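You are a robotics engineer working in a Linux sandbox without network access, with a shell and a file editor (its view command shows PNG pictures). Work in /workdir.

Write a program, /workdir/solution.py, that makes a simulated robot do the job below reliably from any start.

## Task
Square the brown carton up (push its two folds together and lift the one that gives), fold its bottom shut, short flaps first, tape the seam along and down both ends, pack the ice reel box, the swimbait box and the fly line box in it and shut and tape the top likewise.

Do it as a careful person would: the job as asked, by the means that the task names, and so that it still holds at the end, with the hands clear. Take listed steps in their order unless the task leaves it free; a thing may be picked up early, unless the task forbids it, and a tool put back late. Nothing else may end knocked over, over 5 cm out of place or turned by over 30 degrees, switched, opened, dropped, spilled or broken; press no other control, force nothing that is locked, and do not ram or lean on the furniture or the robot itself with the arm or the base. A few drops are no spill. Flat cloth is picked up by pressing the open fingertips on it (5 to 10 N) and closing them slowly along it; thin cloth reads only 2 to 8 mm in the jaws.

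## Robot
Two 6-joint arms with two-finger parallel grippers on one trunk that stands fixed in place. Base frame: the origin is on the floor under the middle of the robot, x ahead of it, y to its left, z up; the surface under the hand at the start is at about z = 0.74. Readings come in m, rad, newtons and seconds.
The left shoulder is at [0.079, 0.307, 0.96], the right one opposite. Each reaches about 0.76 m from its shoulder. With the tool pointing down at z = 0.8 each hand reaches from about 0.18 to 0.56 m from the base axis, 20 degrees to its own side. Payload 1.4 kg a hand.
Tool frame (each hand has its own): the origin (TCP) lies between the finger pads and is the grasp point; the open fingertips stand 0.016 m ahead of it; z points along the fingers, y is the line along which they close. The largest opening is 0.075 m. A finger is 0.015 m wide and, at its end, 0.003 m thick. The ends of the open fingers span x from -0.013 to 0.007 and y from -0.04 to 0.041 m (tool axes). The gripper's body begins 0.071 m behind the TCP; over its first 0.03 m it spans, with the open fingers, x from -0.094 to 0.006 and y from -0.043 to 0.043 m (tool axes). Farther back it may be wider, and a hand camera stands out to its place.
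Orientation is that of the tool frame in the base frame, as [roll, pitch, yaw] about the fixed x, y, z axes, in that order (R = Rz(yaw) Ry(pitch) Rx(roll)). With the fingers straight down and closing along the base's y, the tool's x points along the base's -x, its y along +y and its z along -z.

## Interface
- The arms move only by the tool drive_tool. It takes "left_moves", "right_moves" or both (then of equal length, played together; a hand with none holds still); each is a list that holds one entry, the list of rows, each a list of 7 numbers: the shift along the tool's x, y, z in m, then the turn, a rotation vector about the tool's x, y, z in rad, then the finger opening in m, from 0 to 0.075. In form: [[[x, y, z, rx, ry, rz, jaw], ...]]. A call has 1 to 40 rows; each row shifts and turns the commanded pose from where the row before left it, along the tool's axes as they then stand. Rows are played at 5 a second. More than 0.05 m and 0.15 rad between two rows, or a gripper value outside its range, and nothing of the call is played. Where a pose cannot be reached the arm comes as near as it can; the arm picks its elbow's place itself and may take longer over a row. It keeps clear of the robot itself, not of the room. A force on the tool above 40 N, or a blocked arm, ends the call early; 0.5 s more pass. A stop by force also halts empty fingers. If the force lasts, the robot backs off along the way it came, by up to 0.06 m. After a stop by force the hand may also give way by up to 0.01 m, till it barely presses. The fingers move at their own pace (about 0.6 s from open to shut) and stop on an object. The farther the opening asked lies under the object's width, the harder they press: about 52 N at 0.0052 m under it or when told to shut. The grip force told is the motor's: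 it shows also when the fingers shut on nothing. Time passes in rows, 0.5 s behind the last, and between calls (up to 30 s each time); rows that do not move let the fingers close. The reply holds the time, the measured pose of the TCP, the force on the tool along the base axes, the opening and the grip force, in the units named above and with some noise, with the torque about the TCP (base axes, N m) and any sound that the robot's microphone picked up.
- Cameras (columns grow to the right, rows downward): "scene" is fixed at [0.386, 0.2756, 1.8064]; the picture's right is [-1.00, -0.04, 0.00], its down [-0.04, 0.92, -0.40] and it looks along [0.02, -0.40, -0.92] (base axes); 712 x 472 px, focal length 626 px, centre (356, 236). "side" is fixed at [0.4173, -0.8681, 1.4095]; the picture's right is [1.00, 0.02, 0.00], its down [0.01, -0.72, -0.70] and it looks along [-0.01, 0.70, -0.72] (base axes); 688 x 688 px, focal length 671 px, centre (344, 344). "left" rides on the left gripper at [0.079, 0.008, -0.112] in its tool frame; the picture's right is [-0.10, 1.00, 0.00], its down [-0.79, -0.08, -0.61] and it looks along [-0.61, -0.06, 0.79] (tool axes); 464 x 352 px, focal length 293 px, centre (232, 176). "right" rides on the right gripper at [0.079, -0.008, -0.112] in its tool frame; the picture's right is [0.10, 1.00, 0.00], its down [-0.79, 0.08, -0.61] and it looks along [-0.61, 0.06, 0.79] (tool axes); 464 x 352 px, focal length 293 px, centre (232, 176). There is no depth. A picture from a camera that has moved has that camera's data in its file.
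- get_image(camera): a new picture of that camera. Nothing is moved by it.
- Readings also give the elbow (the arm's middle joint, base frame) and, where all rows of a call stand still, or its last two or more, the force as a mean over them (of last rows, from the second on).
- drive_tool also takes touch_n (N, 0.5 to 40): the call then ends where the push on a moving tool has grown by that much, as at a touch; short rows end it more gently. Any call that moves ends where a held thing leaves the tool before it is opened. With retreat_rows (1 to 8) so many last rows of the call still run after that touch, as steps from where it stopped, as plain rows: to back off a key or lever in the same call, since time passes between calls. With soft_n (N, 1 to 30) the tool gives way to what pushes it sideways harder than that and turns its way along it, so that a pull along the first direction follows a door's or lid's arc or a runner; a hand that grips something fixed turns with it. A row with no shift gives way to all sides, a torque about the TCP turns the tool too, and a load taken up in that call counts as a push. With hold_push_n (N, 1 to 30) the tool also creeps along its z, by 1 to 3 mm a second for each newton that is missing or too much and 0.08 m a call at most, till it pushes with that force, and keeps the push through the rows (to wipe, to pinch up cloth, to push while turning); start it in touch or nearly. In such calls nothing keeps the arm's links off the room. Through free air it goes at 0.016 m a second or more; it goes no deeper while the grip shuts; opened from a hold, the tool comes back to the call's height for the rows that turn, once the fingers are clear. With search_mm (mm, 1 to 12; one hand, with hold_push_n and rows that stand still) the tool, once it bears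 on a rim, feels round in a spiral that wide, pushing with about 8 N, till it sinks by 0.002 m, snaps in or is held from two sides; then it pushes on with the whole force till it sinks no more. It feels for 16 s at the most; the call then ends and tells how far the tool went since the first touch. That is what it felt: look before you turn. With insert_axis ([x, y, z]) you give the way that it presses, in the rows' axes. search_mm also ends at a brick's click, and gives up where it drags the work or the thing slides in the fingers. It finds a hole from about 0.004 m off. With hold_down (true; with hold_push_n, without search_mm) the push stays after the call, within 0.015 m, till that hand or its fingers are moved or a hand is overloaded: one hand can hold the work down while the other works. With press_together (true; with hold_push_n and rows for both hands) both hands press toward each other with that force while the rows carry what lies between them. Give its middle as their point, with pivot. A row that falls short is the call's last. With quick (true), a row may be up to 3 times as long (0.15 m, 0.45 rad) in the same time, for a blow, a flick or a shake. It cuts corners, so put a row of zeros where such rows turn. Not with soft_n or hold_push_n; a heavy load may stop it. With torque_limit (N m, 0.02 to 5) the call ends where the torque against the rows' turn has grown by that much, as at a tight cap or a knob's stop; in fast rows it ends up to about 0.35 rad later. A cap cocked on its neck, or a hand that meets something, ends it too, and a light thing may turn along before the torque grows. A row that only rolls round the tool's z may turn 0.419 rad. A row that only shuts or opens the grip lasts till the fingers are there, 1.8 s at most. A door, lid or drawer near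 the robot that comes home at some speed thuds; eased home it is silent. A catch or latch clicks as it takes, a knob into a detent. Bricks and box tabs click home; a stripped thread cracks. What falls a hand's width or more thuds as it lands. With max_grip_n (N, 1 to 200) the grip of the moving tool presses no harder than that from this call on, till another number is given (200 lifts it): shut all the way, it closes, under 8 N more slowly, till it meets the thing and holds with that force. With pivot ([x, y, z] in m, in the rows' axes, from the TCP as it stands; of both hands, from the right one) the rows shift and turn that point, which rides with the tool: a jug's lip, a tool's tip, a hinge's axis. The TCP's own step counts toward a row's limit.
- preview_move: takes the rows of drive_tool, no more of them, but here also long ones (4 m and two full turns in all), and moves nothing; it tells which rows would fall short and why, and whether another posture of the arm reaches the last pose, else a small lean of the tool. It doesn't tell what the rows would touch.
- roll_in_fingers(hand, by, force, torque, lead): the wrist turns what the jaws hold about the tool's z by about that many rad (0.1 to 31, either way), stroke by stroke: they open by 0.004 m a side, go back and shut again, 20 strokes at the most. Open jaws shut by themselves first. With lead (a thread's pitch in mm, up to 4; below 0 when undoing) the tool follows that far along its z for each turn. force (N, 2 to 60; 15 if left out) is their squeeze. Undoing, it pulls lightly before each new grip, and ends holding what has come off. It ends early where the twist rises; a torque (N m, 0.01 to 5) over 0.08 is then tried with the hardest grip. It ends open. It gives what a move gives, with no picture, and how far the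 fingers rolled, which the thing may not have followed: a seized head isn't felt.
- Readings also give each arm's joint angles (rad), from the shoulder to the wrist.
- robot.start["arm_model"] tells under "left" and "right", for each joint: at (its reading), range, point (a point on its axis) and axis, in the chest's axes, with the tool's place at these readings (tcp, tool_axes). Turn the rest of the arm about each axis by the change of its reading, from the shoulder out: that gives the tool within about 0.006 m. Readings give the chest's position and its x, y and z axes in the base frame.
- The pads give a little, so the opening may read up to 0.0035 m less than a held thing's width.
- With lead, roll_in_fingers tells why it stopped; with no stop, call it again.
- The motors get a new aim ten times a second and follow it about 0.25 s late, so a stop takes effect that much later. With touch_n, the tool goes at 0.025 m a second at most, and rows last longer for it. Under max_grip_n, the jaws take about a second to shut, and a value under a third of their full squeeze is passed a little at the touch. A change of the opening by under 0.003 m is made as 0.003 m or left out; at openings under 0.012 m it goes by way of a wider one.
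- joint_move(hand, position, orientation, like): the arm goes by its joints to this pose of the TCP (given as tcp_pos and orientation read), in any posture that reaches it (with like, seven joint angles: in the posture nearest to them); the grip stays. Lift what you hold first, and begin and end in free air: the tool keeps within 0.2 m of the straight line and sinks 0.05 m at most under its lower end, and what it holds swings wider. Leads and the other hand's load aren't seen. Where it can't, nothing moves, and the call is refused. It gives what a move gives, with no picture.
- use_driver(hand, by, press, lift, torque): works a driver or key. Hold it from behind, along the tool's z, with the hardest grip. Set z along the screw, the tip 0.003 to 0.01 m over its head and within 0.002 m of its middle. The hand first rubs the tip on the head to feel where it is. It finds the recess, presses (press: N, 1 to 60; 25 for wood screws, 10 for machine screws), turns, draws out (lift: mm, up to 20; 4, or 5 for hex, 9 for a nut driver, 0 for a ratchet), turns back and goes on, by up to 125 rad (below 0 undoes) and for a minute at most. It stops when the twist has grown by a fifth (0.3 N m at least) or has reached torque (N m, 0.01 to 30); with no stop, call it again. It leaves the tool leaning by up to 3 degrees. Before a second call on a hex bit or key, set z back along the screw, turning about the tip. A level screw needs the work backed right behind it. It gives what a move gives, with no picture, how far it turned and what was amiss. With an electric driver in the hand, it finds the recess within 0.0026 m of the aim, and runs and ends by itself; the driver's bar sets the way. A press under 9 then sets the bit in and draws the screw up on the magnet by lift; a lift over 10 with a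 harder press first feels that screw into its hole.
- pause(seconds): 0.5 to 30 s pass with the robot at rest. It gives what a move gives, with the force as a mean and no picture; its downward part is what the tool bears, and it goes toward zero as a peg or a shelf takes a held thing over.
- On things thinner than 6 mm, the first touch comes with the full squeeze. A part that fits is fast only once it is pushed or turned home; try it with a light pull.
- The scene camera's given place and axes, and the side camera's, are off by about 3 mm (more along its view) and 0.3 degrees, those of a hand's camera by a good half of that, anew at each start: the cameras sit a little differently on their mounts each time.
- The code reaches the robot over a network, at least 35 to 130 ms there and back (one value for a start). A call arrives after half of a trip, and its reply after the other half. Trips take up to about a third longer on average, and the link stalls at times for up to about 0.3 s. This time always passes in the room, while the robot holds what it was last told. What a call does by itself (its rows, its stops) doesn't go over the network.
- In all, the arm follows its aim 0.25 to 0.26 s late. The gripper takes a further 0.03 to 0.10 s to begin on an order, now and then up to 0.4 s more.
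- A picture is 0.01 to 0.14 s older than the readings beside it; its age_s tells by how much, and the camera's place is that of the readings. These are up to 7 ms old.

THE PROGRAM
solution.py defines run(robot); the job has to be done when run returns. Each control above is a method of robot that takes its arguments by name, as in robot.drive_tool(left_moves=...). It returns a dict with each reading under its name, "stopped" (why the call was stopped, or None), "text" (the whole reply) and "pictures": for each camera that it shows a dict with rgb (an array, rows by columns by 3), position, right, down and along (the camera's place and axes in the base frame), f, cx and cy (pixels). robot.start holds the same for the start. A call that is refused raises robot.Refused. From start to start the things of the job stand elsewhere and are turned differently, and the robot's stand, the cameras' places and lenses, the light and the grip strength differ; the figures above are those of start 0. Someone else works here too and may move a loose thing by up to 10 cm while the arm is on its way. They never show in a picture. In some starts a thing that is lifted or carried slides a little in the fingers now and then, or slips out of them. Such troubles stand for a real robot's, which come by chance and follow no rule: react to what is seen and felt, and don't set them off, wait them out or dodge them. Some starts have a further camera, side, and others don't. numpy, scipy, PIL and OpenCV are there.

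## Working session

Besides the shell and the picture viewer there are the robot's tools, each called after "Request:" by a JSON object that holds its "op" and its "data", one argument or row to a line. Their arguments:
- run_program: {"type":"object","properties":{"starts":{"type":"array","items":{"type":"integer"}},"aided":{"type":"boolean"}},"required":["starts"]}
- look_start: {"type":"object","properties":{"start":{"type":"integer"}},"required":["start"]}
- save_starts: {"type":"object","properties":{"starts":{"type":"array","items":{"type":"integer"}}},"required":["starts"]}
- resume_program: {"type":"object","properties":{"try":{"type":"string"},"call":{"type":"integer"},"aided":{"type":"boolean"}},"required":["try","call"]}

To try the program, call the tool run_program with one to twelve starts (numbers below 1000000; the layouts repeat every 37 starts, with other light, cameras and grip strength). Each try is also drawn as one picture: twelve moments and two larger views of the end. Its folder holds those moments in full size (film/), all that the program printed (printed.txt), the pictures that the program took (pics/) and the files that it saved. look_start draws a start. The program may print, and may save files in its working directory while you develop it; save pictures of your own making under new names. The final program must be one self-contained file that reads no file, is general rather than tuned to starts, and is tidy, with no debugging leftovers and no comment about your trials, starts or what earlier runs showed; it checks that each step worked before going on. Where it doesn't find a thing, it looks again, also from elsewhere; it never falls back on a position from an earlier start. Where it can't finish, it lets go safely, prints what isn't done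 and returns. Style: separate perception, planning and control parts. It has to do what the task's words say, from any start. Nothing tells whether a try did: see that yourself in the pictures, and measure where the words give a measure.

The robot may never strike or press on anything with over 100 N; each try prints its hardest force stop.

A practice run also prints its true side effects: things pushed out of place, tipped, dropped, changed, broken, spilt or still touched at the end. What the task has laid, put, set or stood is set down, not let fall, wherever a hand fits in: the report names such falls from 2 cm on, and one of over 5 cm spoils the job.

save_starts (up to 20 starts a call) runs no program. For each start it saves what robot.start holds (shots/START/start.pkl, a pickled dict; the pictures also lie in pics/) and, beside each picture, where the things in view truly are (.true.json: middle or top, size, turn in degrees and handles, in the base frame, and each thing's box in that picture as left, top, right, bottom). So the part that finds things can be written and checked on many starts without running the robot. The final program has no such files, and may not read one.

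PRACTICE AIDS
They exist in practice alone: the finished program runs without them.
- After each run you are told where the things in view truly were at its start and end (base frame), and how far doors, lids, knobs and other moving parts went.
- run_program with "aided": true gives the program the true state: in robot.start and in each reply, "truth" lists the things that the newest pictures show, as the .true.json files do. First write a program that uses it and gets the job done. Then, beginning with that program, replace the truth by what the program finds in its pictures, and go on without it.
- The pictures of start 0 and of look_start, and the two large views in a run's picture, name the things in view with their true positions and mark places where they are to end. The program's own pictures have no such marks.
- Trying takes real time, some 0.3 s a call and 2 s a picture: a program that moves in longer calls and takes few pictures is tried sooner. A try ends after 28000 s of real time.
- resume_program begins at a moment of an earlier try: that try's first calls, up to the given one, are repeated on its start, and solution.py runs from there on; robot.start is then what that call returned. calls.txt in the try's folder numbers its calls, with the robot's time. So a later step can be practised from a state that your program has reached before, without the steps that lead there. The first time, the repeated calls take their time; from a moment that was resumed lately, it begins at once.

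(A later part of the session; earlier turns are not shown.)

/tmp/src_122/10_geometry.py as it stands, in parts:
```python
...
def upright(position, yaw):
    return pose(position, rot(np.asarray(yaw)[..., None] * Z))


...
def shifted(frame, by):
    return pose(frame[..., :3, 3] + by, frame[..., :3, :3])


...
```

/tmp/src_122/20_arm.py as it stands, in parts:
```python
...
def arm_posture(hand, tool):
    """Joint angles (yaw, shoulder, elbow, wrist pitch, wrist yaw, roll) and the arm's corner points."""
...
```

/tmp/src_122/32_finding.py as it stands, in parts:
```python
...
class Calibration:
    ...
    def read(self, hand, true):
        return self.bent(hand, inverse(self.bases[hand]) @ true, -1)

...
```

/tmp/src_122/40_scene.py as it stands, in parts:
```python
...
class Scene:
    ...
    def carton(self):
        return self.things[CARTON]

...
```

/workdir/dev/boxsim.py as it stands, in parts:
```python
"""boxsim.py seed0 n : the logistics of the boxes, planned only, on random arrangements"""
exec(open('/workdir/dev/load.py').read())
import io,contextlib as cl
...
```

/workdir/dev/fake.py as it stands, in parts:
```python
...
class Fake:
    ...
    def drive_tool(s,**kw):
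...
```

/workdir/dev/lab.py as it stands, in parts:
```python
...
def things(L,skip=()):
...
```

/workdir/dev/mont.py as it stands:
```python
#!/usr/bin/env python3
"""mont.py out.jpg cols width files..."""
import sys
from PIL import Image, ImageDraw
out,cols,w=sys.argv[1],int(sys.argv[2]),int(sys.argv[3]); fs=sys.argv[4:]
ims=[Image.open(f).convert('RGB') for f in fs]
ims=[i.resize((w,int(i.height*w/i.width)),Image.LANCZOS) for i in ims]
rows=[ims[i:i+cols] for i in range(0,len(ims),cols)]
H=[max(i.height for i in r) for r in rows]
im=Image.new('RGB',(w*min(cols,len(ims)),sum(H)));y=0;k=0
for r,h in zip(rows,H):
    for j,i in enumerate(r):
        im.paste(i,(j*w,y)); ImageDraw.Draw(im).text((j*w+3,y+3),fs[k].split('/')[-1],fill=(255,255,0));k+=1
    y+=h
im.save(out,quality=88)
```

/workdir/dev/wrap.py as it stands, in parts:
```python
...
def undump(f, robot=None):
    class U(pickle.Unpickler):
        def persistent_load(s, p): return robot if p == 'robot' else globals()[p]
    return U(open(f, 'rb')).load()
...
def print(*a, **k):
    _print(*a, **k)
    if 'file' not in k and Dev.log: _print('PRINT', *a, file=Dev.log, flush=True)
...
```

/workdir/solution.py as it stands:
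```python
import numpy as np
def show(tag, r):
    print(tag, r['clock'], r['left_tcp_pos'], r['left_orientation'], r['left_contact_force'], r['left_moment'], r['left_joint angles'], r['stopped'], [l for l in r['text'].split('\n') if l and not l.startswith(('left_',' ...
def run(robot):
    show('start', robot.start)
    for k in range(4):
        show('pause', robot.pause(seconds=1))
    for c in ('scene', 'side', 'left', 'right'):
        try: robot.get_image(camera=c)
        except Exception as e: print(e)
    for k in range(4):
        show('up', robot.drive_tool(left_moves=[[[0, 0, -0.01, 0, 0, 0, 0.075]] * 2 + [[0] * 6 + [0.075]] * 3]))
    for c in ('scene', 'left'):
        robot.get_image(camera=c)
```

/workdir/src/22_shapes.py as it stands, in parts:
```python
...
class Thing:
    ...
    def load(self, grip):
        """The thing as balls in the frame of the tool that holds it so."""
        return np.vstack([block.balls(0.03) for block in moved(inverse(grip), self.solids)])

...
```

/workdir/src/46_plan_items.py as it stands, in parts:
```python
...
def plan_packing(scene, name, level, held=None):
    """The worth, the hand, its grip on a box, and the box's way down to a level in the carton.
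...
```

```bash
cd /workdir && cp clean_125.py solution.py && cat src/46*; sed -n 1,70p src/40*; cat dev/load.py
```

```text
# ----------------------------------------------------------------------------------------------
# Planning: picking boxes up, setting them aside and packing them
# ----------------------------------------------------------------------------------------------

HOVER, HOOK_DEPTH = 0.055, 0.013
FLOOR, SNUG = -0.045, 0.07
BOX_HANDY, GUN_HANDY = vec(0.38, 0.26, TABLE), vec(0.4, -0.48, TABLE)
# The ends of the carton stay free, so that the short flaps can be creased deep into it.
PACKING = {"ice reel box": upright(0.029 * Y, 0),
           "swimbait box": upright(-0.034 * Y, 0),
           "fly line box": upright(0.016 * Y, SHUT)}


def width_in(box, grip):
    return 2 * np.abs(grip[:3, 1]) @ box.solids[0].half


def lies_flat(box):
    return abs(box.frame[2, 2]) > 0.7


def leans(frame):
    return np.abs(frame[2, :3]).max() < 0.98


def letting_go(box, grip, goal):
    """The opening that lets go of a box; beside a leaning one, the lower finger has little room."""
    return width_in(box, grip) + 0.014 if leans(goal) else OPEN


def box_grips(box):
    """Tool poses in a box's frame that take it by two upright faces, and how much speaks against each."""
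    half, up = box.solids[0].half, np.rint(box.frame[2, :3])
    tilt, camera, along = grid(np.arange(-60, 61, 5) * DEG, vec(-1, 1), vec(-0.6, -0.3, 0, 0.3, 0.6))
    grips, costs = [], []
    for closing in np.eye(3):
        if closing @ up == 0 and closing @ half < 0.03:
            length = cross(up, closing)
            axes = tool_axes(swung(-up, length, tilt), camera[:, None] * swung(length, up, tilt))
            spots = along[:, None] * length * half + (np.abs(up) @ half - 0.023) * up
            grips.append(placed(TIP, axes, spots))
            costs.append(0.12 * np.abs(along) + 0.03 * np.abs(tilt))
    return np.concatenate(grips), np.concatenate(costs)


def picks(scene, name, hand):
    """The grips with which a hand can take a box where it lies, and their worth."""
    box = scene.things[name]
    grips, costs = box_grips(box)
    tools = box.frame @ grips
    score = worth(hand, [tools, shifted(tools, HOVER * Z)], OPEN, scene.blocks(name), slack=0.004)
    balls = arm_balls(hand, tools, OPEN)
    room = np.minimum(clearance(balls[:, PALM], [TABLE_BLOCK] + box.blocks()),
                      clearance(balls, [scene.carton.hull()]) - 0.005)
    score = np.minimum(score, PER_METRE * room)
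    keep = (score > LEAST) & (clearance(balls, [TABLE_BLOCK]) > 0.002)
    return grips[keep], score[keep], costs[keep]


def parking_spots(scene, name, keep_free, count=72):
    """Poses for a box in easy reach of the left hand, away from other things and from some blocks."""
    box = scene.things[name]
    frames = scattered(box.frame, spots_in((0.24, 0.62), (0.1, 0.45), 0.025), np.arange(0, 360, 30) * DEG)
    rim = apply(frames, box.solids[0].rim(0, 0.03))
    points = with_radii(rim, np.zeros(rim.shape[1]))
    inland = scene.inland(rim).min(axis=1)
    room = np.min([clearance(points, scene.blocks(name)) - 0.03, clearance(points, keep_free), inland - 0.015], axis=0)
    reach = np.linalg.norm(frames[:, :2, 3] - ARM_BASE["left"][:2], axis=1)
    score = 2 * np.minimum(room, 0.02) + 0.3 * np.minimum(inland, 0.07) - np.maximum(np.abs(reach - 0.33) - 0.07, 0)
    order = np.argsort(0.15 * gap(frames, box.frame)[0] - score)
    return frames[order[room[order] > min(0, max(room.max() - 0.005, -0.01))][:count]]


def leaning_spots(scene, name):
    """Poses from which a box that stands on a narrow face will sink onto its widest one."""
    box = scene.things[name]
    about, spots = cross(np.rint(box.frame[2, :3]), Z), parking_spots(scene, name, [scene.carton.hull()], 180)[::5]
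    return box.resting(np.concatenate([spots @ pose(axes=rot(lean * DEG * about)) for lean in (70, -70, 52, -52)]))


def free_spot(scene, name, hand, grip, goal):
    """The goal for a held box, or the nearest free pose if something else has come to lie there."""
    box, blocks = scene.things[name], scene.blocks(name) + TRUNK
    frames = shifted(goal, np.column_stack(grid(*[np.arange(-8, 9) * 0.02] * 2, [0])))
    rim, tools = apply(frames, box.solids[0].rim(0, 0.02)), frames @ grip
    room = np.minimum(clearance(with_radii(rim, np.zeros(rim.shape[1])), blocks), scene.inland(rim).min(axis=1) + 0.015)
    distance = gap(frames, goal)[0]
    free = worth(hand, [tools, shifted(tools, HOVER * Z)], OPEN, blocks, slack=0.006) > 0
    free &= room > np.where(distance > 0.01, 0.015, 0)
    return frames[np.argmin(distance + ~free)]


def plan_transfer(scene, name, goals):
    """A hand, its grip on a box and one of the goals, for a move across the table."""
    box, plans = scene.things[name], []
    for hand in HANDS:
        grips, first, costs = picks(scene, name, hand)
        for rank, goal in enumerate(goals if len(grips) else ()):
            tools, opening = goal @ grips, letting_go(box, grips[0], goal)
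            score = worth(hand, [tools, shifted(tools, HOVER * Z)], OPEN, scene.blocks(name), score=first)
            if leans(goal):
                score = worth(hand, [tools, tools @ pose(-HOVER * Z)], opening, [TABLE_BLOCK], slack=0.001, score=score)
            rating = np.where(score > LEAST, 1 + np.minimum(score, 0.25) - costs - 0.0005 * rank, 0)
            plans.append((rating.max(), hand, grips[rating.argmax()], goal))
    return plans[best(vec(0, *[plan[0] for plan in plans]), "move the " + name) - 1][1:]


def slide_gains(scene, name, ways):
    """How much it helps to slide a thing by each of these shifts, in view of what it would run into."""
    thing = scene.things[name]
    rim = np.vstack([block.rim(0, 0.03) for block in thing.solids])
    swept = np.concatenate([apply(shifted(thing.frame, share * ways), rim) for share in (0.3, 0.6, 1)], axis=1)
    room = np.minimum(clearance(with_radii(swept, np.zeros(swept.shape[1])), scene.blocks(name) + TRUNK),
                      scene.inland(swept).min(axis=1))
    middles, handy = thing.frame[:2, 3] + ways[:, :2], GUN_HANDY if name == GUN else BOX_HANDY
    return 10 * np.minimum(room, 0.015) - np.linalg.norm(middles - handy[:2], axis=1)


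def plan_hook(scene, name):
    """A stroke in which slanting fingers reach over the far edge of a box and draw it nearer; and its pose then."""
    box, blocks, leanings = scene.things[name], scene.blocks(name) + [TABLE_BLOCK], attitudes(range(20, 61, 10), 20)
    faces = np.vstack([np.eye(3), -np.eye(3)])
    face, length = grid(np.flatnonzero(np.abs(faces @ box.frame[2, :3]) < 0.5), vec(0.04, 0.07, 0.11))
    normals = faces[face] @ box.frame[:3, :3].T
    slides = -length[:, None] * normals
    gains = slide_gains(scene, name, slides - 0.01 * normals)

    def hook(choice):
        hand, k = choice
        edge = apply(box.frame, (faces[face[k]] + np.rint(box.frame[2, :3])) * box.solids[0].half) - HOOK_DEPTH * Z
        pick, behind = grid(np.flatnonzero((leanings[:, :, 2] @ normals[k] > 0.2) & (leanings[:, 2, 0] < 0.25)),
                            vec(0.02, 0.03, 0.04))
        first = placed(TIP, leanings[pick], edge + behind[:, None] * normals[k])
        way = -(behind + length[k] - 0.015)[:, None] * normals[k]
        tools = np.array([shifted(first, 0.04 * Z), *(shifted(first, share * way) for share in np.linspace(0, 1, 5)),
                          shifted(first, way + 0.01 * normals[k] + 0.04 * Z)])
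        score = worth(hand, tools, 0, blocks, score=PER_METRE * clearance(arm_balls(hand, first, 0), box.blocks()))
        rating = np.minimum(score, 0.2) - 0.1 * np.abs(leanings[pick, :, 2] @ cross(Z, normals[k])) - behind
        chosen = best(np.where(score > LEAST, 1 + rating, 0), "reach behind the " + name)
        return rating[chosen] + 4 * gains[k], Stroke(hand, tools[:, chosen]), shifted(box.frame, slides[k])

    helpful = np.flatnonzero(gains > slide_gains(scene, name, np.zeros((1, 3)))[0] + 0.01)
    return best_plan(hook, itertools.product(HANDS, some(helpful, f"to draw the {name} to")))[1:]


def backed(board, depth):
    """A board made thicker on its outer face, so that it cannot pass between the balls that stand for a hand."""
    return Block(board.frame @ pose(depth / 2 * Z), 2 * board.half + depth * Z)


def packing_ways(carton, box, level):
    """Ways for a box from over the carton down to its place, by moment and candidate, and how much speaks against each.

    The hand fills the carton nearly from end to end, so the box may lean, dip and shift a little to suit it.
    """
    spot = PACKING[box.name]
    beside = np.sign(spot[1, 3]) * np.rint(spot[0, 0])
    lean, half_turn, dip, shift = grid(np.unique(beside * vec(8, 12, 16)) * DEG, vec(0, np.pi),
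                                       np.linspace(-10, 10, 9) * DEG, np.linspace(-0.008, 0.008, 5))
    up = np.rint(box.frame[2, :3])
    length = Y if up[0] else X
    axes = (rot(lean[:, None] * X) @ spot[:3, :3] @ rot(dip[:, None] * Y) @ rot(half_turn[:, None] * Z)
            @ np.array([length, cross(up, length), up]))
    heights = level - (axes[:, 2] @ box.corners().T).min(axis=1)
    goals = pose(apply(spot, shift[:, None] * X) + heights[:, None] * Z, axes)
    over = (crease(Y)[2] + FLAP + 0.015 - level) * Z - 0.016 * beside * Y
    ways = np.array([shifted(goals, rise) for rise in (over, over / 2 + 0.0275 * Z, 0.055 * Z, 0.025 * Z, 0 * Z)])
    return carton.frame @ ways, 0.1 * np.abs(lean) + 0.25 * np.abs(dip) + 2 * np.abs(shift)


def plan_packing(scene, name, level, held=None):
    """The worth, the hand, its grip on a box, and the box's way down to a level in the carton.

    Held is the hand and the grip, if the box has been taken already.
    """
    carton, box, plans = scene.carton, scene.things[name], []
    blocks = scene.blocks(CARTON, *ITEMS) + [backed(board, 0.02) for board in carton.blocks()]
    ways, against = packing_ways(carton, box, level)
    for hand in held[:1] if held else HANDS:
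        grips, first, costs = (held[1][None], vec(AMPLE), vec(0)) if held else picks(scene, name, hand)
        way, grip = np.nonzero(np.abs((ways[-1, :, None] @ grips)[..., 2, 0]) < 0.25)
        if len(way):
            tools = ways[::-1, way] @ grips[grip]
            score = worth(hand, tools, width_in(box, grips[0]) + 0.006, blocks, slack=0.005 if held else 0.001)
            rating = 2 * np.minimum(score, 0.2) + 0.2 * np.minimum(first[grip], 0.2) - 0.2 * costs[grip] - against[way]
            k = np.argmax(rating + (score > (LEAST if held else SNUG)))
            plans.append((score[k] * (held is not None or score[k] > SNUG), hand, grips[grip[k]], ways[:, way[k]]))
    return plans[best(vec(0, *[plan[0] for plan in plans]), "pack the " + name) - 1]


def packing_stands(scene, name, level):
    """Poses on the table from which a box can be packed, for one that cannot be from where it lies."""
    box = scene.things[name]
    spots = (spot for spot in parking_spots(scene, name, [scene.carton.hull()], 240)[::5]
             if planned_worth(plan_packing, scene.having(at(box, spot)), name, level))
    return list(itertools.islice(spots, 8))


# ----------------------------------------------------------------------------------------------
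# Planning: the scene, and the rating of moves. A worth is the least margin of any joint, in rad,
# or the least clearance, with a centimetre counted as a quarter of a radian
# ----------------------------------------------------------------------------------------------

AMPLE, PER_METRE, LEAST = 0.4, 25, 0.04


class Mishap(Exception):
    """A step has gone wrong; it may be tried again."""


class Moved(Mishap):
    """A thing has turned out to be elsewhere."""


class NoWay(Mishap):
    """The arms cannot do a step with the things where they are."""


class Stuck(Exception):
    """A step cannot be done."""


class Scene:
    """What is known of the table and of the things on it."""

    def __init__(self):
        self.things, self.table = {}, None

    @property
    def carton(self):
        return self.things[CARTON]

    def put(self, thing):
        self.things[thing.name] = thing

    def having(self, *things):
        """A copy of the scene in which these things are otherwise."""
        twin = copy.copy(self)
        twin.things = {**self.things, **{thing.name: thing for thing in things}}
        return twin

    def without(self, *names):
        twin = copy.copy(self)
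        twin.things = {name: thing for name, thing in self.things.items() if name not in names}
        return twin

    @contextlib.contextmanager
    def wary_of(self, thing):
        """Pictures from afar may mislead, so the hands also keep clear of where a thing was thought to be."""
        if gap(thing.frame, self.things[thing.name].frame)[0] > 0.025:
            self.put(at(Thing("doubt", {}, [at(thing, pose()).hull()]), thing.frame))
        try:
            yield
        finally:
            self.things.pop("doubt", None)

    def blocks(self, *but):
        """The things as obstacles, a carton as its hull."""
        groups = [[thing.hull()] if name == CARTON else thing.blocks(0.008 * (name == LEAFLET))
                  for name, thing in self.things.items() if name not in but]
        return sum(groups, [])

    def hiding(self, name):
        """What may hide a thing from a camera."""
        return TRUNK + PLINTHS + [block for other, thing in self.things.items() if other != name
                                  for block in thing.blocks()]

    def inland(self, points):
import sys,glob,time,json
exec(''.join(open(f).read() for f in sorted(glob.glob('/workdir/src/*.py')))+"RESUME='';STOP_BEFORE=99;NO_SIDE=0;KEEP_VIEWS=0;SPLIT=''\n"+open('/workdir/dev/wrap.py').read())
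Dev.log=open('/dev/null','w')
class NoCal:
    def camera(s,c,g): return g
def plain_view(f):
    p=json.load(open(f[:-4]+'.json'));p['rgb']=cv2.imread(f)[...,::-1];return View(f[:-4].split('_')[-1],p,NoCal(),[])
```

```bash
cd /workdir && ls runs/129_start285/pics; python3 dev/mont.py v/a.jpg 3 640 runs/129_start285/pics/*.png; sed -n 70,161p src/40*
```

```text
556_scene.json
556_scene.png
557_side.json
557_side.png
558_left.json
558_left.png
559_right.json
559_right.png
564_scene.json
564_scene.png
565_left.json
565_left.png
    def inland(self, points):
        """How far points lie within the table's edges."""
        return -(points[..., :2] @ self.table[:, :2].T + self.table[:, 2]).max(axis=-1)


def attitudes(tilts, step=20):
    """Tool orientations with the fingers leaning by these angles from straight down, every way round."""
    tilt, azimuth, roll = grid(np.array(tilts) * DEG, *[np.arange(0, 360, step) * DEG] * 2)
    along, level = swung(-Z, swung(X, Y, azimuth), tilt), swung(Y, -X, azimuth)
    return tool_axes(along, swung(level, cross(along, level), roll))[(tilt > 0) | (azimuth == 0)]


def worth(hand, tools, opening, blocks, load=None, slack=0.0, score=None):
    """The worth of each candidate; tools are stacked by moment, then by candidate. Slack adds to the clearance."""
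    tools = np.asarray(tools)
    reach = reach_margin(hand, tools).min(axis=0)
    score = np.minimum(reach - 0.6 * np.maximum(reach - AMPLE / 2, 0), AMPLE if score is None else score)
    for moment in tools:
        keep = np.flatnonzero(score > 0)
        for part in np.array_split(keep, len(keep) // 500 + 1) if len(keep) else ():
            balls = arm_balls(hand, moment[part], opening, load)
            room = np.minimum(clearance(balls, blocks) + slack, own_room(balls) / 2)
            score[part] = np.minimum(score[part], PER_METRE * room)
    return score


def best(score, what):
    index = np.unravel_index(np.argmax(score), np.shape(score))
    if np.asarray(score)[index] < LEAST:
        raise NoWay("the arms find no way to " + what)
    return index if len(index) > 1 else index[0]


def some(places, what):
    if not len(places):
        raise NoWay("there is no place " + what)
    return places


def best_plan(planner, choices):
    """The best plan that a planner makes for any of these choices. A plan begins with its worth."""
    plans, failure = [], None
    for choice in choices:
        try:
            plans.append(planner(choice))
        except Mishap as mishap:
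            failure = mishap
    if not plans:
        raise failure
    return max(plans, key=lambda plan: plan[0])


def planned_worth(planner, *arguments):
    """The worth of what a planner makes of its task; zero where it finds no way."""
    try:
        return planner(*arguments)[0]
    except Mishap:
        return 0


def apart(first, second):
    """The worth of the gap between the two arms."""
    return 5 * (spacing(first[..., 1::2, :], second[..., 1::2, :]) - 0.025)


def best_pair(tools, scores, openings, what, count=40):
    """For each hand the index of its candidate, so that both are good and the arms stay apart."""
    picks, balls = {}, {}
    for hand in HANDS:
        order = np.argsort(-scores[hand])[:max(np.sum(scores[hand] > scores[hand].max() / 2), 1)]
        picks[hand] = order[np.unique(np.int32(np.linspace(0, 1, count) ** 2 * (len(order) - 1)))]
        balls[hand] = arm_balls(hand, np.asarray(tools[hand])[:, picks[hand]], openings[hand])
    gaps = np.min([apart(left[:, None], right) for left, right in zip(*balls.values())], axis=0)
    left, right = (scores[hand][picks[hand]] for hand in HANDS)
    score = np.minimum(np.minimum.outer(left, right), gaps) + 0.02 * np.add.outer(left, right)
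    return {hand: picks[hand][index] for hand, index in zip(HANDS, best(score, what))}, score.max()


class Stroke:
    """Tool poses in turn, each with the force that a point of the tool is to push with there."""

    def __init__(self, hand, tools, forces=(0, 0, 0), points=TIP):
        self.hand, self.tools = hand, np.asarray(tools)
        self.forces, self.points = (np.broadcast_to(values, (len(tools), 3)) for values in (forces, points))

    def moved(self, shift):
        return Stroke(self.hand, shift @ self.tools, self.forces @ shift[:3, :3].T, self.points)

    def aims(self):
        return [pressing(self.hand, *moment) for moment in zip(self.tools, self.forces, self.points)]
```

View /workdir/v/a.jpg

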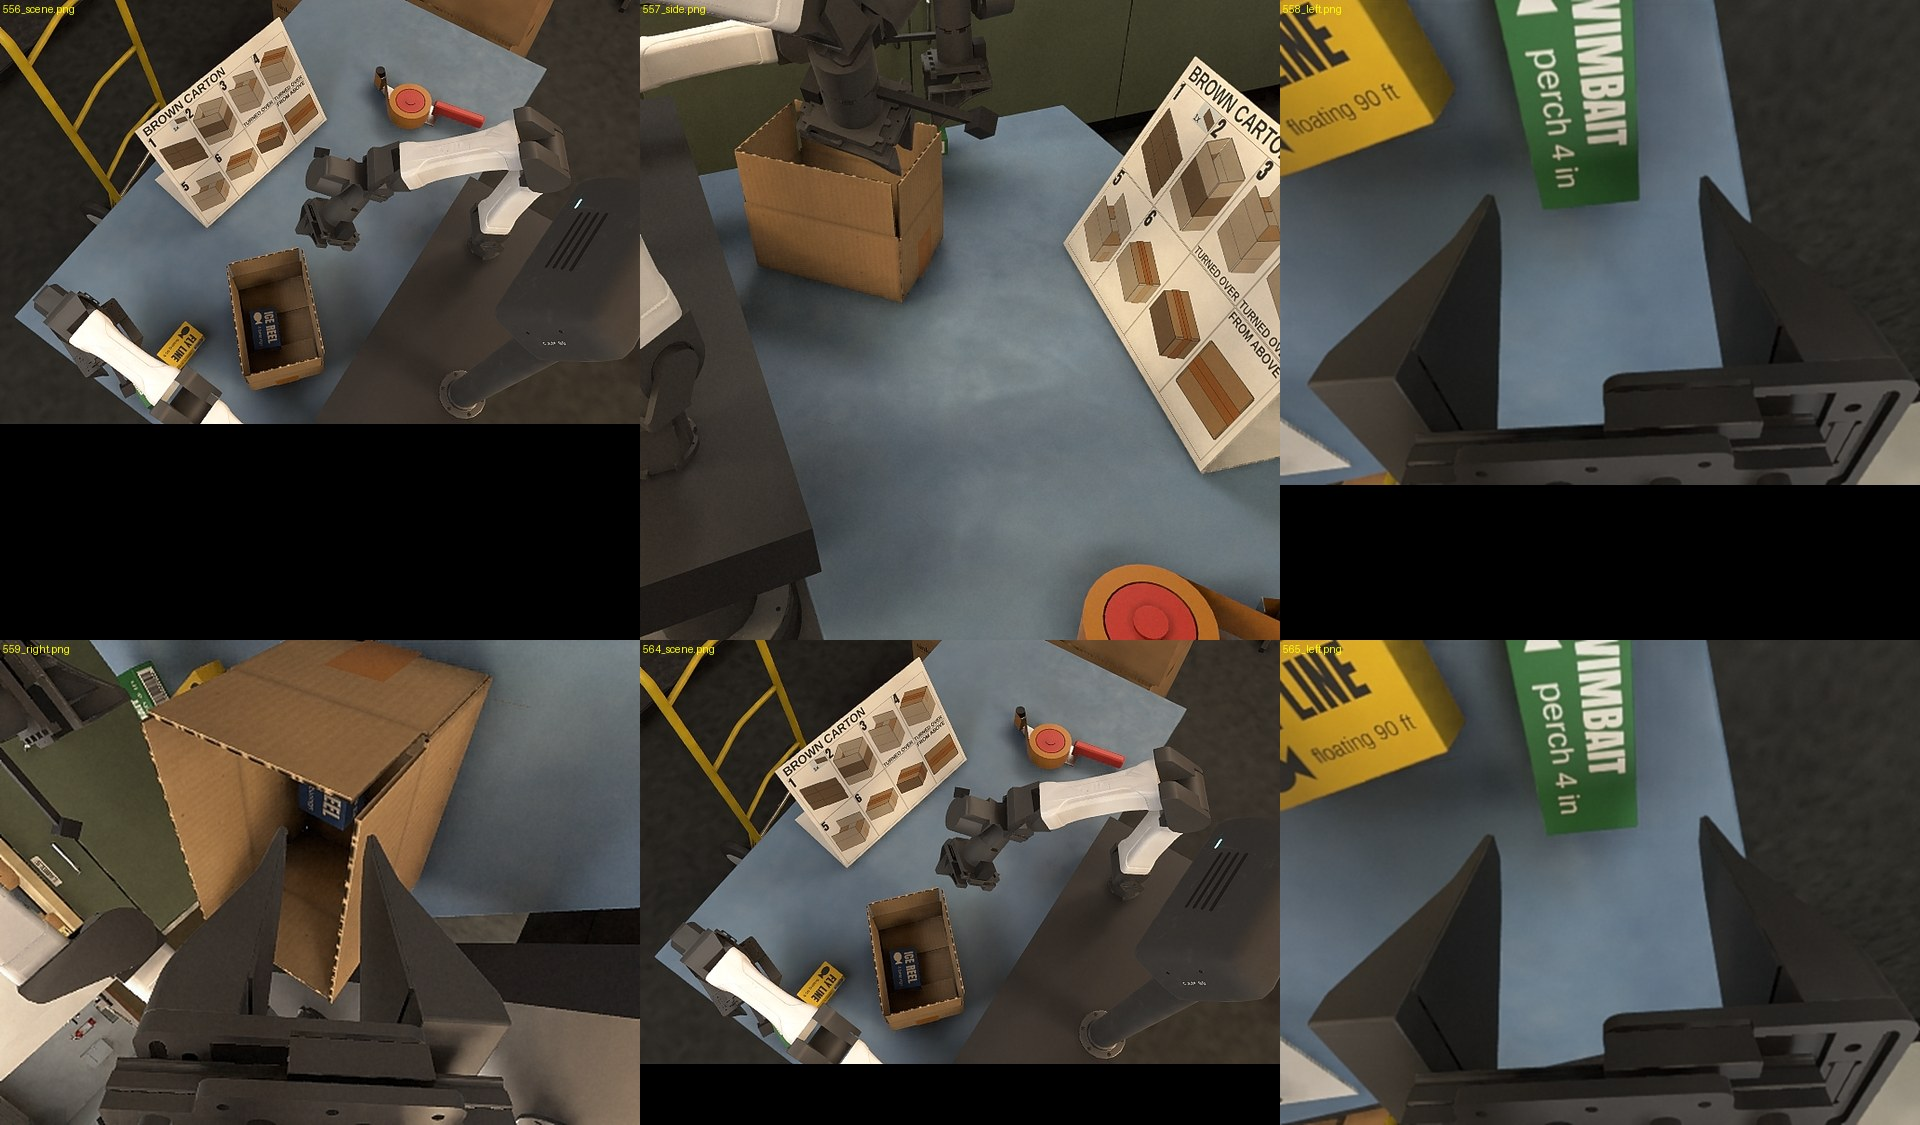

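```bash
cd /workdir && python3 - <<'E'
import pickle
s=pickle.load(open('shots/26/start.pkl','rb'))
for j in s['arm_model']['left']['joints'] if 'joints' in s['arm_model']['left'] else [s['arm_model']['left']]: print(j)
E
```

```text
{'at': [0.60109, 0.38101, 0.0, 1.47411, 1.27758, 1.56399, 0.59778], 'range': [[-2.58309, 3.01942], [-1.53589, 2.05949], [0.0, 0.0], [0.03491, 3.05433], [-1.53589, 1.53589], [0.03491, 3.10669], [-2.05949, 2.05949]], 'point': [[0.06, 0.3, -0.0409], [0.0765, 0.2887, 0.0], [0.0765, 0.2887, 0.0], [0.1575, 0.2331, 0.2451], [0.3653, 0.0906, 0.2339], [0.3984, 0.068, 0.1603], [0.366, 0.0899, 0.1246]], 'axis': [[0.0, 0.0, -1.0], [0.5655, 0.8247, 0.0], [0.0, 0.0, 0.0], [0.5655, 0.8247, 0.0], [0.5655, 0.8247, 0.0], [0.8247, -0.5655, 0.0089], [-0.0035, 0.0106, 0.9999]], 'slides': [False, False, False, False, False, False, False], 'tcp': [0.3224, 0.0887, -0.0065], 'tool_axes': [[-1.0, 0.0033, -0.0035], [0.0033, 0.9999, -0.0106], [0.0035, -0.0106, -0.9999]]}
```

```bash
cd /workdir && cat > /tmp/t285.py <<'E'
exec(open('/workdir/dev/load.py').read())
job,*_=undump('/workdir/runs/120_start345/state_10.pkl')
sc=job.scene
print(sc.things.keys())
for h in HANDS: ARM_ERRORS[h]=(np.eye(4),np.zeros(6))
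sc.things.pop(LEAFLET,None)
sc.put(at(sc.carton, upright(vec(0.337,0.078,sc.carton.frame[2,3]),-45*DEG)))
sc.put(at(sc.things['swimbait box'], upright(vec(0.519,0.322,0.755),-16*DEG)))
sc.put(at(sc.things['fly line box'], upright(vec(0.49,0.223,0.757),87*DEG)))
for yaw in (-45,135):
  sc.put(at(sc.carton, upright(vec(0.337,0.078,sc.carton.frame[2,3]),yaw*DEG)))
  w,hand,grip,way=plan_packing(sc,'swimbait box',FLOOR)
  t=sc.things['swimbait box'].frame@grip
  print(w,hand,grip[:3,3],t[:3,3],t[:3,2],arm_posture(hand,t)[0],arm_posture(hand,shifted(t,HOVER*Z))[0])
E
python3 /tmp/t285.py; cat dev/last.sh; sed -n 1,120p src/62*
```

```text
dict_keys(['brown carton', 'leaflet', 'tape gun', 'fly line box', 'swimbait box'])
0.10255627902084044 left [ 0.012 -0.     0.007] [0.53  0.319 0.762] [ 0.249 -0.071 -0.966] [ 0.04   0.909  1.383  0.6   -0.081  0.309] [ 0.04   0.818  1.316  0.758 -0.081  0.309]
0.12062727165855923 left [ 0.012 -0.     0.007] [0.53  0.319 0.762] [ 0.249 -0.071 -0.966] [ 0.04   0.909  1.383  0.6   -0.081  0.309] [ 0.04   0.818  1.316  0.758 -0.081  0.309]
#!/bin/bash
# last.sh cols width [glob] : montage of the last run's pictures
cd /workdir; d=$(ls -d runs/*|tail -1); dev/mont.py v/a.jpg $1 $2 $(ls $d/pics/*$3*.png | grep -v /000_ )
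# ----------------------------------------------------------------------------------------------
# Control: taking pictures and keeping the scene up to date
# ----------------------------------------------------------------------------------------------

SEARCH_SPOTS = (("right", 0.43, -0.5), ("left", 0.45, 0.2), ("left", 0.62, 0.1), ("right", 0.45, -0.2),
                ("left", 0.3, 0.1), ("right", 0.3, -0.45), ("left", 0.45, 0.38), ("right", 0.55, -0.62),
                ("right", 0.65, -0.2))
SURE, LIKELY, FAIR = 0.7, 0.45, 0.35
FEW_POINTS, BARE, STAYS_SHUT = 25, 0.05, 66 * DEG


class Lookout:
    def __init__(self, rig):
        self.rig, self.scene = rig, rig.scene
        self.fixed = [camera for camera in rig.calibration.cameras if camera not in HANDS]

    def views(self, *hands):
        """New pictures from the fixed cameras and from these hands where they are."""
        return [self.rig.view(camera) for camera in self.fixed + list(hands)]

    def look(self, hand, points, **wishes):
        """Take a hand's camera to where it sees the points."""
        rig = self.rig
        rig.travel(hand, plan_look(self.scene, hand, rig.calibration.mounts[hand], rig.at(hand), rig.balls(OTHER[hand]),
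                                   points, **wishes))
        return rig.view(hand)

    def look_over(self, hand, x, y):
        return self.look(hand, np.column_stack(grid(x + vec(-0.12, 0, 0.12), y + vec(-0.13, 0, 0.13), [TABLE])),
                         distance=0.4)

    def survey(self):
        """Calibrate hands and cameras on the flat carton, and find everything."""
        rig, scene = self.rig, self.scene
        scene.put(at(Thing(LEAFLET, {}, [Block(pose((0.8, -0.1, 0.88)), (0.56, 1.0, 0.3))]), pose()))
        views = [rig.view(camera, picture) for camera, picture in rig.reading["pictures"].items()]
        rig.rest(*HANDS)
        views += self.views()
        flat = Carton(frame=lying(upright(TABLE * Z, -SHUT), FLAT))
        for spots in np.array_split(np.arange(len(SEARCH_SPOTS)), 4):
            views += [self.look_over(*SEARCH_SPOTS[k]) for k in spots[:2]]
            rough = [view for view in views if view.camera not in HANDS]
            fits = [refined(rough, guess, TRUNK) for guess in guesses(views, flat, [flat.frame[:3, :3]])]
            scene.put(best_fit(fits).thing)
            for hand in HANDS:
                rig.rest(OTHER[hand])
                earlier = []
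                for _ in range(5):
                    views.append(self.look(hand, scene.carton.hull().rim(0, 0.13), unlike=earlier, distance=0.36))
                    earlier.append(rig.at(hand))
            rig.rest(*HANDS)
            if rig.calibration.fit(views, scene.carton, TRUNK + PLINTHS).share > FAIR:
                break
        else:
            raise Stuck(f"the {CARTON} is nowhere to be seen")
        scene.put(right_way_round(views, scene.carton))
        scene.table = find_table(views)
        del scene.things[LEAFLET]
        for thing in [leaflet(), tape_gun(), *map(item, ITEMS)]:
            scene.put(self.search([thing], [np.eye(3)], views))

    def search(self, shapes, attitudes, views):
        """Find a thing anywhere. Where these views don't show it, look again and from elsewhere.

        A spot at which a little of it seems to show is looked at from above.
        """
        name, hands = shapes[0].name, [hand for hand in HANDS if hand not in self.rig.held]
        spots, hints, newer = [spot for spot in SEARCH_SPOTS if spot[0] in hands], [], []
        choices = [views]
        while True:
            for choice in choices:
                fit = best_fit(find(choice, shape, attitudes, self.scene.hiding(name)) for shape in shapes)
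                if fit.hits >= FEW_POINTS and fit.share >= FAIR * (0.6 if name == LEAFLET else 1):
                    return fit.thing
            frame = fit.thing.frame
            earlier = [tool for hint, tool in hints if gap(hint, frame)[0] < 0.1]
            if not newer:
                self.rig.rest(*HANDS)
                newest = self.views()
            elif fit.hits > FEW_POINTS / 3 and len(earlier) < 2 and len(hints) < 4:
                hand = max(hands, key=lambda hand: SIDE[hand] * frame[1, 3])
                newest = [self.look(hand, apply(frame, fit.thing.corners()), unlike=earlier, facing=Z)]
                hints.append((frame, self.rig.at(hand)))
            elif spots:
                newest = [self.look_over(*spots.pop(0))]
            else:
                raise Stuck(f"the {name} is nowhere to be seen")
            newer += newest
            choices = [view for view in views if view.camera in HANDS] + newer, newer, newest

    def look_over_boxes(self):
        """A view from above of the boxes on the table, which the carton may hide from the fixed cameras."""
        middles = [self.scene.things[name].frame[:3, 3] for name in ITEMS if name in self.scene.things]
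        return [self.look("left", np.array(middles), facing=Z, distance=0.38)] if middles else []

    def check_boxes(self, views, but):
        """Someone may move a box to where a hand is about to go; these views must not show any at a new place."""
        for name in [name for name in ITEMS if name in self.scene.things and name != but]:
            box, hiding = self.scene.things[name], self.scene.hiding(name)
            fit = refined(views, box, hiding)
            if fit.share < SURE or fit.hits < FEW_POINTS:
                fit = best_fit([fit, find(views, box, [box.frame[:3, :3]], hiding)])
            if fit.hits >= FEW_POINTS and fit.share > 0.6 and gap(fit.thing.frame, box.frame)[0] > 0.02:
                self.scene.put(nearest_twin(fit.thing, box.frame))
                raise Moved(f"the {name} is not where it was")

    def glance(self, name, views, *other_shapes):
        """Correct a thing's pose by these views. Gives False if they show that it is gone."""
        shapes, hiding = [self.scene.things[name], *other_shapes], self.scene.hiding(name)
        fit = best_fit(refined(views, shape, hiding) for shape in shapes)
        if fit.shown < FEW_POINTS:
            return True
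        if fit.share < SURE:
            fit = best_fit([fit] + [find(views, shape, [shape.frame[:3, :3]], hiding) for shape in shapes])
        if fit.share < SURE and name in ITEMS:
            tipped = find(views, fit.thing, resting_attitudes(fit.thing), hiding)
            fit = tipped if tipped.share > max(SURE, fit.share + 0.15) and tipped.hits > fit.hits else fit
        if fit.share >= FAIR:
            self.scene.put(nearest_twin(fit.thing, shapes[0].frame))
        return fit.share >= FAIR
```

```bash
cd /workdir && cat > solution.py <<'E'
import numpy as np
from scipy.spatial.transform import Rotation as R
def T(r):
    M=np.eye(4); M[:3,:3]=R.from_euler('xyz',r['left_orientation']).as_matrix(); M[:3,3]=r['left_tcp_pos']; return M
def run(robot):
    sent=T(robot.start)
    def go(goal, n, still=1):
        nonlocal sent
        rows=[]; a=sent.copy(); rv=R.from_matrix(a[:3,:3].T@goal[:3,:3]).as_rotvec()
        for k in range(1,n+1):
            M=np.eye(4); M[:3,:3]=a[:3,:3]@R.from_rotvec(rv*k/n).as_matrix(); M[:3,3]=a[:3,3]+(goal[:3,3]-a[:3,3])*k/n
            s=np.linalg.inv(sent)@M; sent=M
            rows.append([*map(float,s[:3,3]),*map(float,R.from_matrix(s[:3,:3]).as_rotvec()),0.075])
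        r=robot.drive_tool(left_moves=[rows+[[0]*6+[0.075]]*still])
        ex=[l[:110] for l in r['text'].split('\n') if l and not l.startswith(('left_','right_','clock','chest','left joints','stops'))]
        print(r['clock'], goal[0,3].round(3), 'miss',(1000*(T(r)[:3,3]-goal[:3,3])).round(), 'F',r['left_contact_force'], 'q',[r['left_joint angles'][k] for k in (1,3,4)], ex)
        if ex: sent=T(r)
    G=np.eye(4); G[:3,:3]=R.from_euler('xyz',[np.pi,0.14,2.9]).as_matrix()
    def at(x): M=G.copy(); M[:3,3]=(x,0.315,0.87); return M
    go(at(0.4),20)
    for x in (0.5,0.53,0.54,0.55,0.555,0.56,0.565,0.57,0.575): go(at(x),3)
    for x in (0.55,0.56,0.565):
        go(at(0.35),10); go(at(x),6)
E
```

```text
(no output)
```

Request:
{"op": "run_program", "data": {
  "starts": [285,0]
}}

```text
start 285: the program ran to its end; ended at 31 s after 16 calls; force stops 3, the hardest at 40 N; side effects: none; picture: runs/130_start285/film.png
truly, at the start (base frame, m): brown carton middle [0.41, -0.18, 0.742], turned -101.0 degrees; ice reel box middle [0.309, 0.175, 0.76], turned 73.0 degrees; brown carton inside top [0.366, -0.171, 0.818], turned -101.0 degrees; swimbait box middle [0.257, -0.04, 0.755], turned -105.0 degrees; fly line box middle [0.534, 0.068, 0.757], turned 28.0 degrees; brown carton back bottom flap middle [0.294, -0.31, 0.751], turned to 0.0 degrees (shut 90.0, open 0.0); brown carton back wall middle [0.381, -0.327, 0.751], turned to 178.0 degrees (shut 90.0, open 0.0); brown carton right bottom flap middle [0.291, -0.345, 0.744], turned to -0.0 degrees (shut 90.0, open 0.0); brown carton front bottom flap middle [0.322, -0.163, 0.742], turned to 0.0 degrees (shut 90.0, open 0.0); brown carton left bottom flap middle [0.333,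 -0.129, 0.748], turned to 0.0 degrees (shut 90.0, open 0.0); brown carton right wall middle [0.374, -0.362, 0.744], turned to 2.0 degrees (shut 90.0, open 0.0); brown carton left wall middle [0.416, -0.145, 0.748], turned to 2.0 degrees (shut 90.0, open 0.0); brown carton back top flap middle [0.468, -0.344, 0.751], turned to 0.0 degrees (shut 90.0, open 0.0); brown carton right top flap middle [0.458, -0.378, 0.744], turned to -0.0 degrees (shut 90.0, open 0.0); brown carton front top flap middle [0.497, -0.197, 0.742], turned to 0.0 degrees (shut 90.0, open 0.0); brown carton left top flap middle [0.5, -0.162, 0.748], turned to 0.0 degrees (shut 90.0, open 0.0)
truly, at the end (base frame, m): brown carton middle [0.41, -0.18, 0.742], turned -101.0 degrees; ice reel box middle [0.309, 0.175, 0.76], turned 73.0 degrees; brown carton inside top [0.366, -0.171, 0.818], turned -101.0 degrees; swimbait box middle [0.257, -0.04, 0.755], turned -105.0 degrees; fly line box middle [0.534, 0.068, 0.757], turned 28.0 degrees; brown carton back bottom flap middle [0.294, -0.31, 0.751], turned to 0.0 degrees (shut 90.0, open 0.0); brown carton back wall middle [0.381, -0.327, 0.751], turned to 178.0 degrees (shut 90.0, open 0.0); brown carton right bottom flap middle [0.291, -0.345, 0.744], turned to -0.0 degrees (shut 90.0, open 0.0); brown carton front bottom flap middle [0.322, -0.163, 0.742], turned to 0.0 degrees (shut 90.0, open 0.0); brown carton left bottom flap middle [0.333, -0.129, 0.748], turned to 0.0 degrees (shut 90.0, open 0.0); brown carton right wall middle [0.374, -0.362, 0.744], turned to 2.0 degrees (shut 90.0, open 0.0); brown carton left wall middle [0.416, -0.145, 0.748], turned to 2.0 degrees (shut 90.0, open 0.0); brown carton back top flap middle [0.468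, -0.344, 0.751], turned to 0.0 degrees (shut 90.0, open 0.0); brown carton right top flap middle [0.458, -0.378, 0.744], turned to -0.0 degrees (shut 90.0, open 0.0); brown carton front top flap middle [0.497, -0.197, 0.742], turned to 0.0 degrees (shut 90.0, open 0.0); brown carton left top flap middle [0.5, -0.162, 0.748], turned to 0.0 degrees (shut 90.0, open 0.0)
truly, parts that move: brown carton back bottom flap turns from 90 (shut) to 0 (open) degrees: 0 at the start, 0 to 0 on the way, 0 at the end; brown carton back wall turns from 90 (shut) to 0 (open) degrees: 178 at the start, 178 to 178 on the way, 178 at the end; brown carton right bottom flap turns from 90 (shut) to 0 (open) degrees: -0 at the start, -0 to -0 on the way, -0 at the end; brown carton front bottom flap turns from 90 (shut) to 0 (open) degrees: 0 at the start, 0 to 0 on the way, 0 at the end; brown carton left bottom flap turns from 90 (shut) to 0 (open) degrees: 0 at the start, 0 to 0 on the way, 0 at the end; brown carton right wall turns from 90 (shut) to 0 (open) degrees: 2 at the start, 2 to 2 on the way, 2 at the end; brown carton left wall turns from 90 (shut) to 0 (open) degrees: 2 at the start, 2 to 2 on the way, 2 at the end; brown carton back top flap turns from 90 (shut) to 0 (open) degrees: 0 at the start, 0 to 0 on the way, 0 at the end
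4.8 0.4 miss [-1.  0.  1.] F [-1.1, 0.9, -0.1] q [0.37, 1.812, 0.833] []
6.2 0.5 miss [0. 1. 1.] F [-2.3, 0.0, -0.5] q [0.75, 1.211, 1.04] []
7.6 0.53 miss [1. 1. 1.] F [-3.2, 0.6, 0.2] q [0.908, 0.935, 1.161] []
8.9 0.54 miss [1. 1. 1.] F [-2.6, -0.4, -0.1] q [0.97, 0.819, 1.216] []
10.3 0.55 miss [ 0.  1. -0.] F [2.4, -0.1, -0.4] q [1.052, 0.667, 1.286] []
11.7 0.555 miss [5. 1. 1.] F [-3.3, 0.8, 0.8] q [1.091, 0.588, 1.304] []
13.1 0.56 miss [33.  1. -8.] F [-22.6, 0.2, -7.9] q [1.157, 0.497, 1.22] []
13.9 0.565 miss [ 18.   2. -29.] F [-15.3, -1.2, -4.1] q [1.18, 0.532, 1.222] ['stopped in row 2 (left hand): the force on the tool passed its limit at 40 N (the readings are from after the ']
15.0 0.57 miss [ 16.   1. -37.] F [3.4, 0.6, -0.5] q [1.204, 0.513, 1.215] ["left hand out of reach, approached as far as the arm can: row 3 (row 3: the arm can't take that pose from this", 'stopped in row 3 (left hand): the force on the tool passed its limit at 40 N (the readings are from after the ']
16.3 0.575 miss [  1.   1. -59.] F [-0.2, 0.2, -1.7] q [1.248, 0.518, 1.227] ["left hand out of reach, approached as far as the arm can: row 2 (row 2: the arm can't take that pose from this", 'stopped in row 3 (left hand): the force on the tool passed its limit at 40 N (the readings are from after the ']
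19.1 0.35 miss [ 1. -1.  1.] F [2.0, 0.7, 0.5] q [0.183, 2.053, 0.757] []
21.1 0.55 miss [3. 1. 7.] F [-2.4, -0.7, -0.9] q [1.002, 0.735, 1.234] []
23.9 0.35 miss [-1. -1.  1.] F [1.2, 0.3, -0.6] q [0.18, 2.059, 0.757] []
25.9 0.56 miss [5. 0. 8.] F [-2.1, 0.3, 0.1] q [1.119, 0.503, 1.346] []
28.6 0.35 miss [-1. -1. -0.] F [0.7, -0.4, -0.5] q [0.182, 2.061, 0.754] []
30.9 0.565 miss [33.  0.  9.] F [-1.0, -0.2, -0.1] q [1.223, 0.3, 1.328] []

start 0: the program ran to its end; ended at 31 s after 16 calls; force stops 0; side effects: none; picture: runs/130_start0/film.png
truly, at the start (base frame, m): brown carton middle [0.421, -0.241, 0.742], turned -97.0 degrees; ice reel box middle [0.646, 0.127, 0.76], turned -164.0 degrees; brown carton inside top [0.376, -0.236, 0.818], turned -97.0 degrees; swimbait box middle [0.503, 0.061, 0.755], turned -95.0 degrees; fly line box middle [0.344, -0.005, 0.757], turned 53.0 degrees; brown carton front bottom flap middle [0.332, -0.231, 0.742], turned to 0.0 degrees (shut 90.0, open 0.0); brown carton left bottom flap middle [0.34, -0.196, 0.748], turned to 0.0 degrees (shut 90.0, open 0.0); brown carton back bottom flap middle [0.315, -0.38, 0.751], turned to 0.0 degrees (shut 90.0, open 0.0); brown carton left wall middle [0.425, -0.206, 0.748], turned to 2.0 degrees (shut 90.0, open 0.0); brown carton right bottom flap middle [0.314, -0.415, 0.744], turned to -0.0 degrees (shut 90.0, open 0.0); brown carton back wall middle [0.403, -0.39, 0.751], turned to 178.0 degrees (shut 90.0, open 0.0); brown carton right wall middle [0.399, -0.425, 0.744], turned to 2.0 degrees (shut 90.0, open 0.0); brown carton left top flap middle [0.509, -0.216, 0.748], turned to 0.0 degrees (shut 90.0, open 0.0); brown carton front top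 flap middle [0.509, -0.252, 0.742], turned to 0.0 degrees (shut 90.0, open 0.0); brown carton back top flap middle [0.491, -0.401, 0.751], turned to 0.0 degrees (shut 90.0, open 0.0); brown carton right top flap middle [0.483, -0.435, 0.744], turned to -0.0 degrees (shut 90.0, open 0.0)
truly, at the end (base frame, m): brown carton middle [0.421, -0.241, 0.742], turned -97.0 degrees; ice reel box middle [0.646, 0.127, 0.76], turned -164.0 degrees; brown carton inside top [0.376, -0.236, 0.818], turned -97.0 degrees; swimbait box middle [0.503, 0.061, 0.755], turned -95.0 degrees; fly line box middle [0.344, -0.005, 0.757], turned 53.0 degrees; brown carton front bottom flap middle [0.332, -0.231, 0.742], turned to 0.0 degrees (shut 90.0, open 0.0); brown carton left bottom flap middle [0.34, -0.196, 0.748], turned to 0.0 degrees (shut 90.0, open 0.0); brown carton back bottom flap middle [0.315, -0.38, 0.751], turned to 0.0 degrees (shut 90.0, open 0.0); brown carton left wall middle [0.425, -0.206, 0.748], turned to 2.0 degrees (shut 90.0, open 0.0); brown carton right bottom flap middle [0.314, -0.415, 0.744], turned to -0.0 degrees (shut 90.0, open 0.0); brown carton back wall middle [0.403, -0.39, 0.751], turned to 178.0 degrees (shut 90.0, open 0.0); brown carton right wall middle [0.399, -0.425, 0.744], turned to 2.0 degrees (shut 90.0, open 0.0); brown carton left top flap middle [0.509, -0.216, 0.748], turned to 0.0 degrees (shut 90.0, open 0.0); brown carton front top flap middle [0.509, -0.252, 0.742], turned to 0.0 degrees (shut 90.0, open 0.0); brown carton back top flap middle [0.491, -0.401, 0.751], turned to 0.0 degrees (shut 90.0, open 0.0); brown carton right top flap middle [0.483, -0.435, 0.744], turned to -0.0 degrees (shut 90.0, open 0.0)
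truly, parts that move: brown carton front bottom flap turns from 90 (shut) to 0 (open) degrees: 0 at the start, 0 to 0 on the way, 0 at the end; brown carton left bottom flap turns from 90 (shut) to 0 (open) degrees: 0 at the start, 0 to 0 on the way, 0 at the end; brown carton back bottom flap turns from 90 (shut) to 0 (open) degrees: 0 at the start, 0 to 0 on the way, 0 at the end; brown carton left wall turns from 90 (shut) to 0 (open) degrees: 2 at the start, 2 to 2 on the way, 2 at the end; brown carton right bottom flap turns from 90 (shut) to 0 (open) degrees: -0 at the start, -0 to -0 on the way, -0 at the end; brown carton back wall turns from 90 (shut) to 0 (open) degrees: 178 at the start, 178 to 178 on the way, 178 at the end; brown carton right wall turns from 90 (shut) to 0 (open) degrees: 2 at the start, 2 to 2 on the way, 2 at the end; brown carton left top flap turns from 90 (shut) to 0 (open) degrees: 0 at the start, 0 to 0 on the way, 0 at the end
4.8 0.4 miss [-2.  1.  1.] F [-1.5, 0.7, 0.7] q [0.367, 1.815, 0.829] []
6.2 0.5 miss [0. 1. 0.] F [-2.5, 0.1, -0.4] q [0.754, 1.21, 1.044] []
7.5 0.53 miss [0. 1. 1.] F [-2.2, -0.8, -0.7] q [0.904, 0.942, 1.159] []
8.9 0.54 miss [ 1.  1. -0.] F [-2.0, 1.0, 0.2] q [0.972, 0.819, 1.215] []
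10.3 0.55 miss [0. 1. 0.] F [-1.8, 0.2, -0.4] q [1.047, 0.675, 1.283] []
11.6 0.555 miss [0. 1. 1.] F [-2.5, 0.1, 0.1] q [1.1, 0.571, 1.333] []
13.0 0.56 miss [-0.  2.  0.] F [-1.6, 0.4, 0.0] q [1.164, 0.447, 1.396] []
14.4 0.565 miss [-2.  1. -2.] F [0.8, 0.1, -0.1] q [1.241, 0.304, 1.464] []
15.8 0.57 miss [-4.  1. -1.] F [-0.9, -0.5, -0.1] q [1.26, 0.26, 1.475] []
16.5 0.575 miss [-8.  1. -0.] F [-0.3, 0.4, -0.6] q [1.26, 0.255, 1.475] ["left hand out of reach, approached as far as the arm can: row 1 (row 1: the arm can't take that pose from this"]
19.3 0.35 miss [-1. -1.  1.] F [0.5, -0.5, -0.3] q [0.195, 2.042, 0.777] []
21.3 0.55 miss [-2. -0.  1.] F [-2.5, 0.2, -0.3] q [1.037, 0.693, 1.279] []
24.1 0.35 miss [-3. -2.  1.] F [1.0, -0.5, 0.7] q [0.192, 2.047, 0.778] []
26.0 0.56 miss [-1.  1.  3.] F [0.0, 0.3, 0.5] q [1.154, 0.457, 1.395] []
28.8 0.35 miss [-2.  0. -0.] F [1.0, 0.7, 0.1] q [0.195, 2.046, 0.775] []
30.8 0.565 miss [-5.  2. -3.] F [1.2, 0.1, 0.0] q [1.223, 0.344, 1.454] []
```

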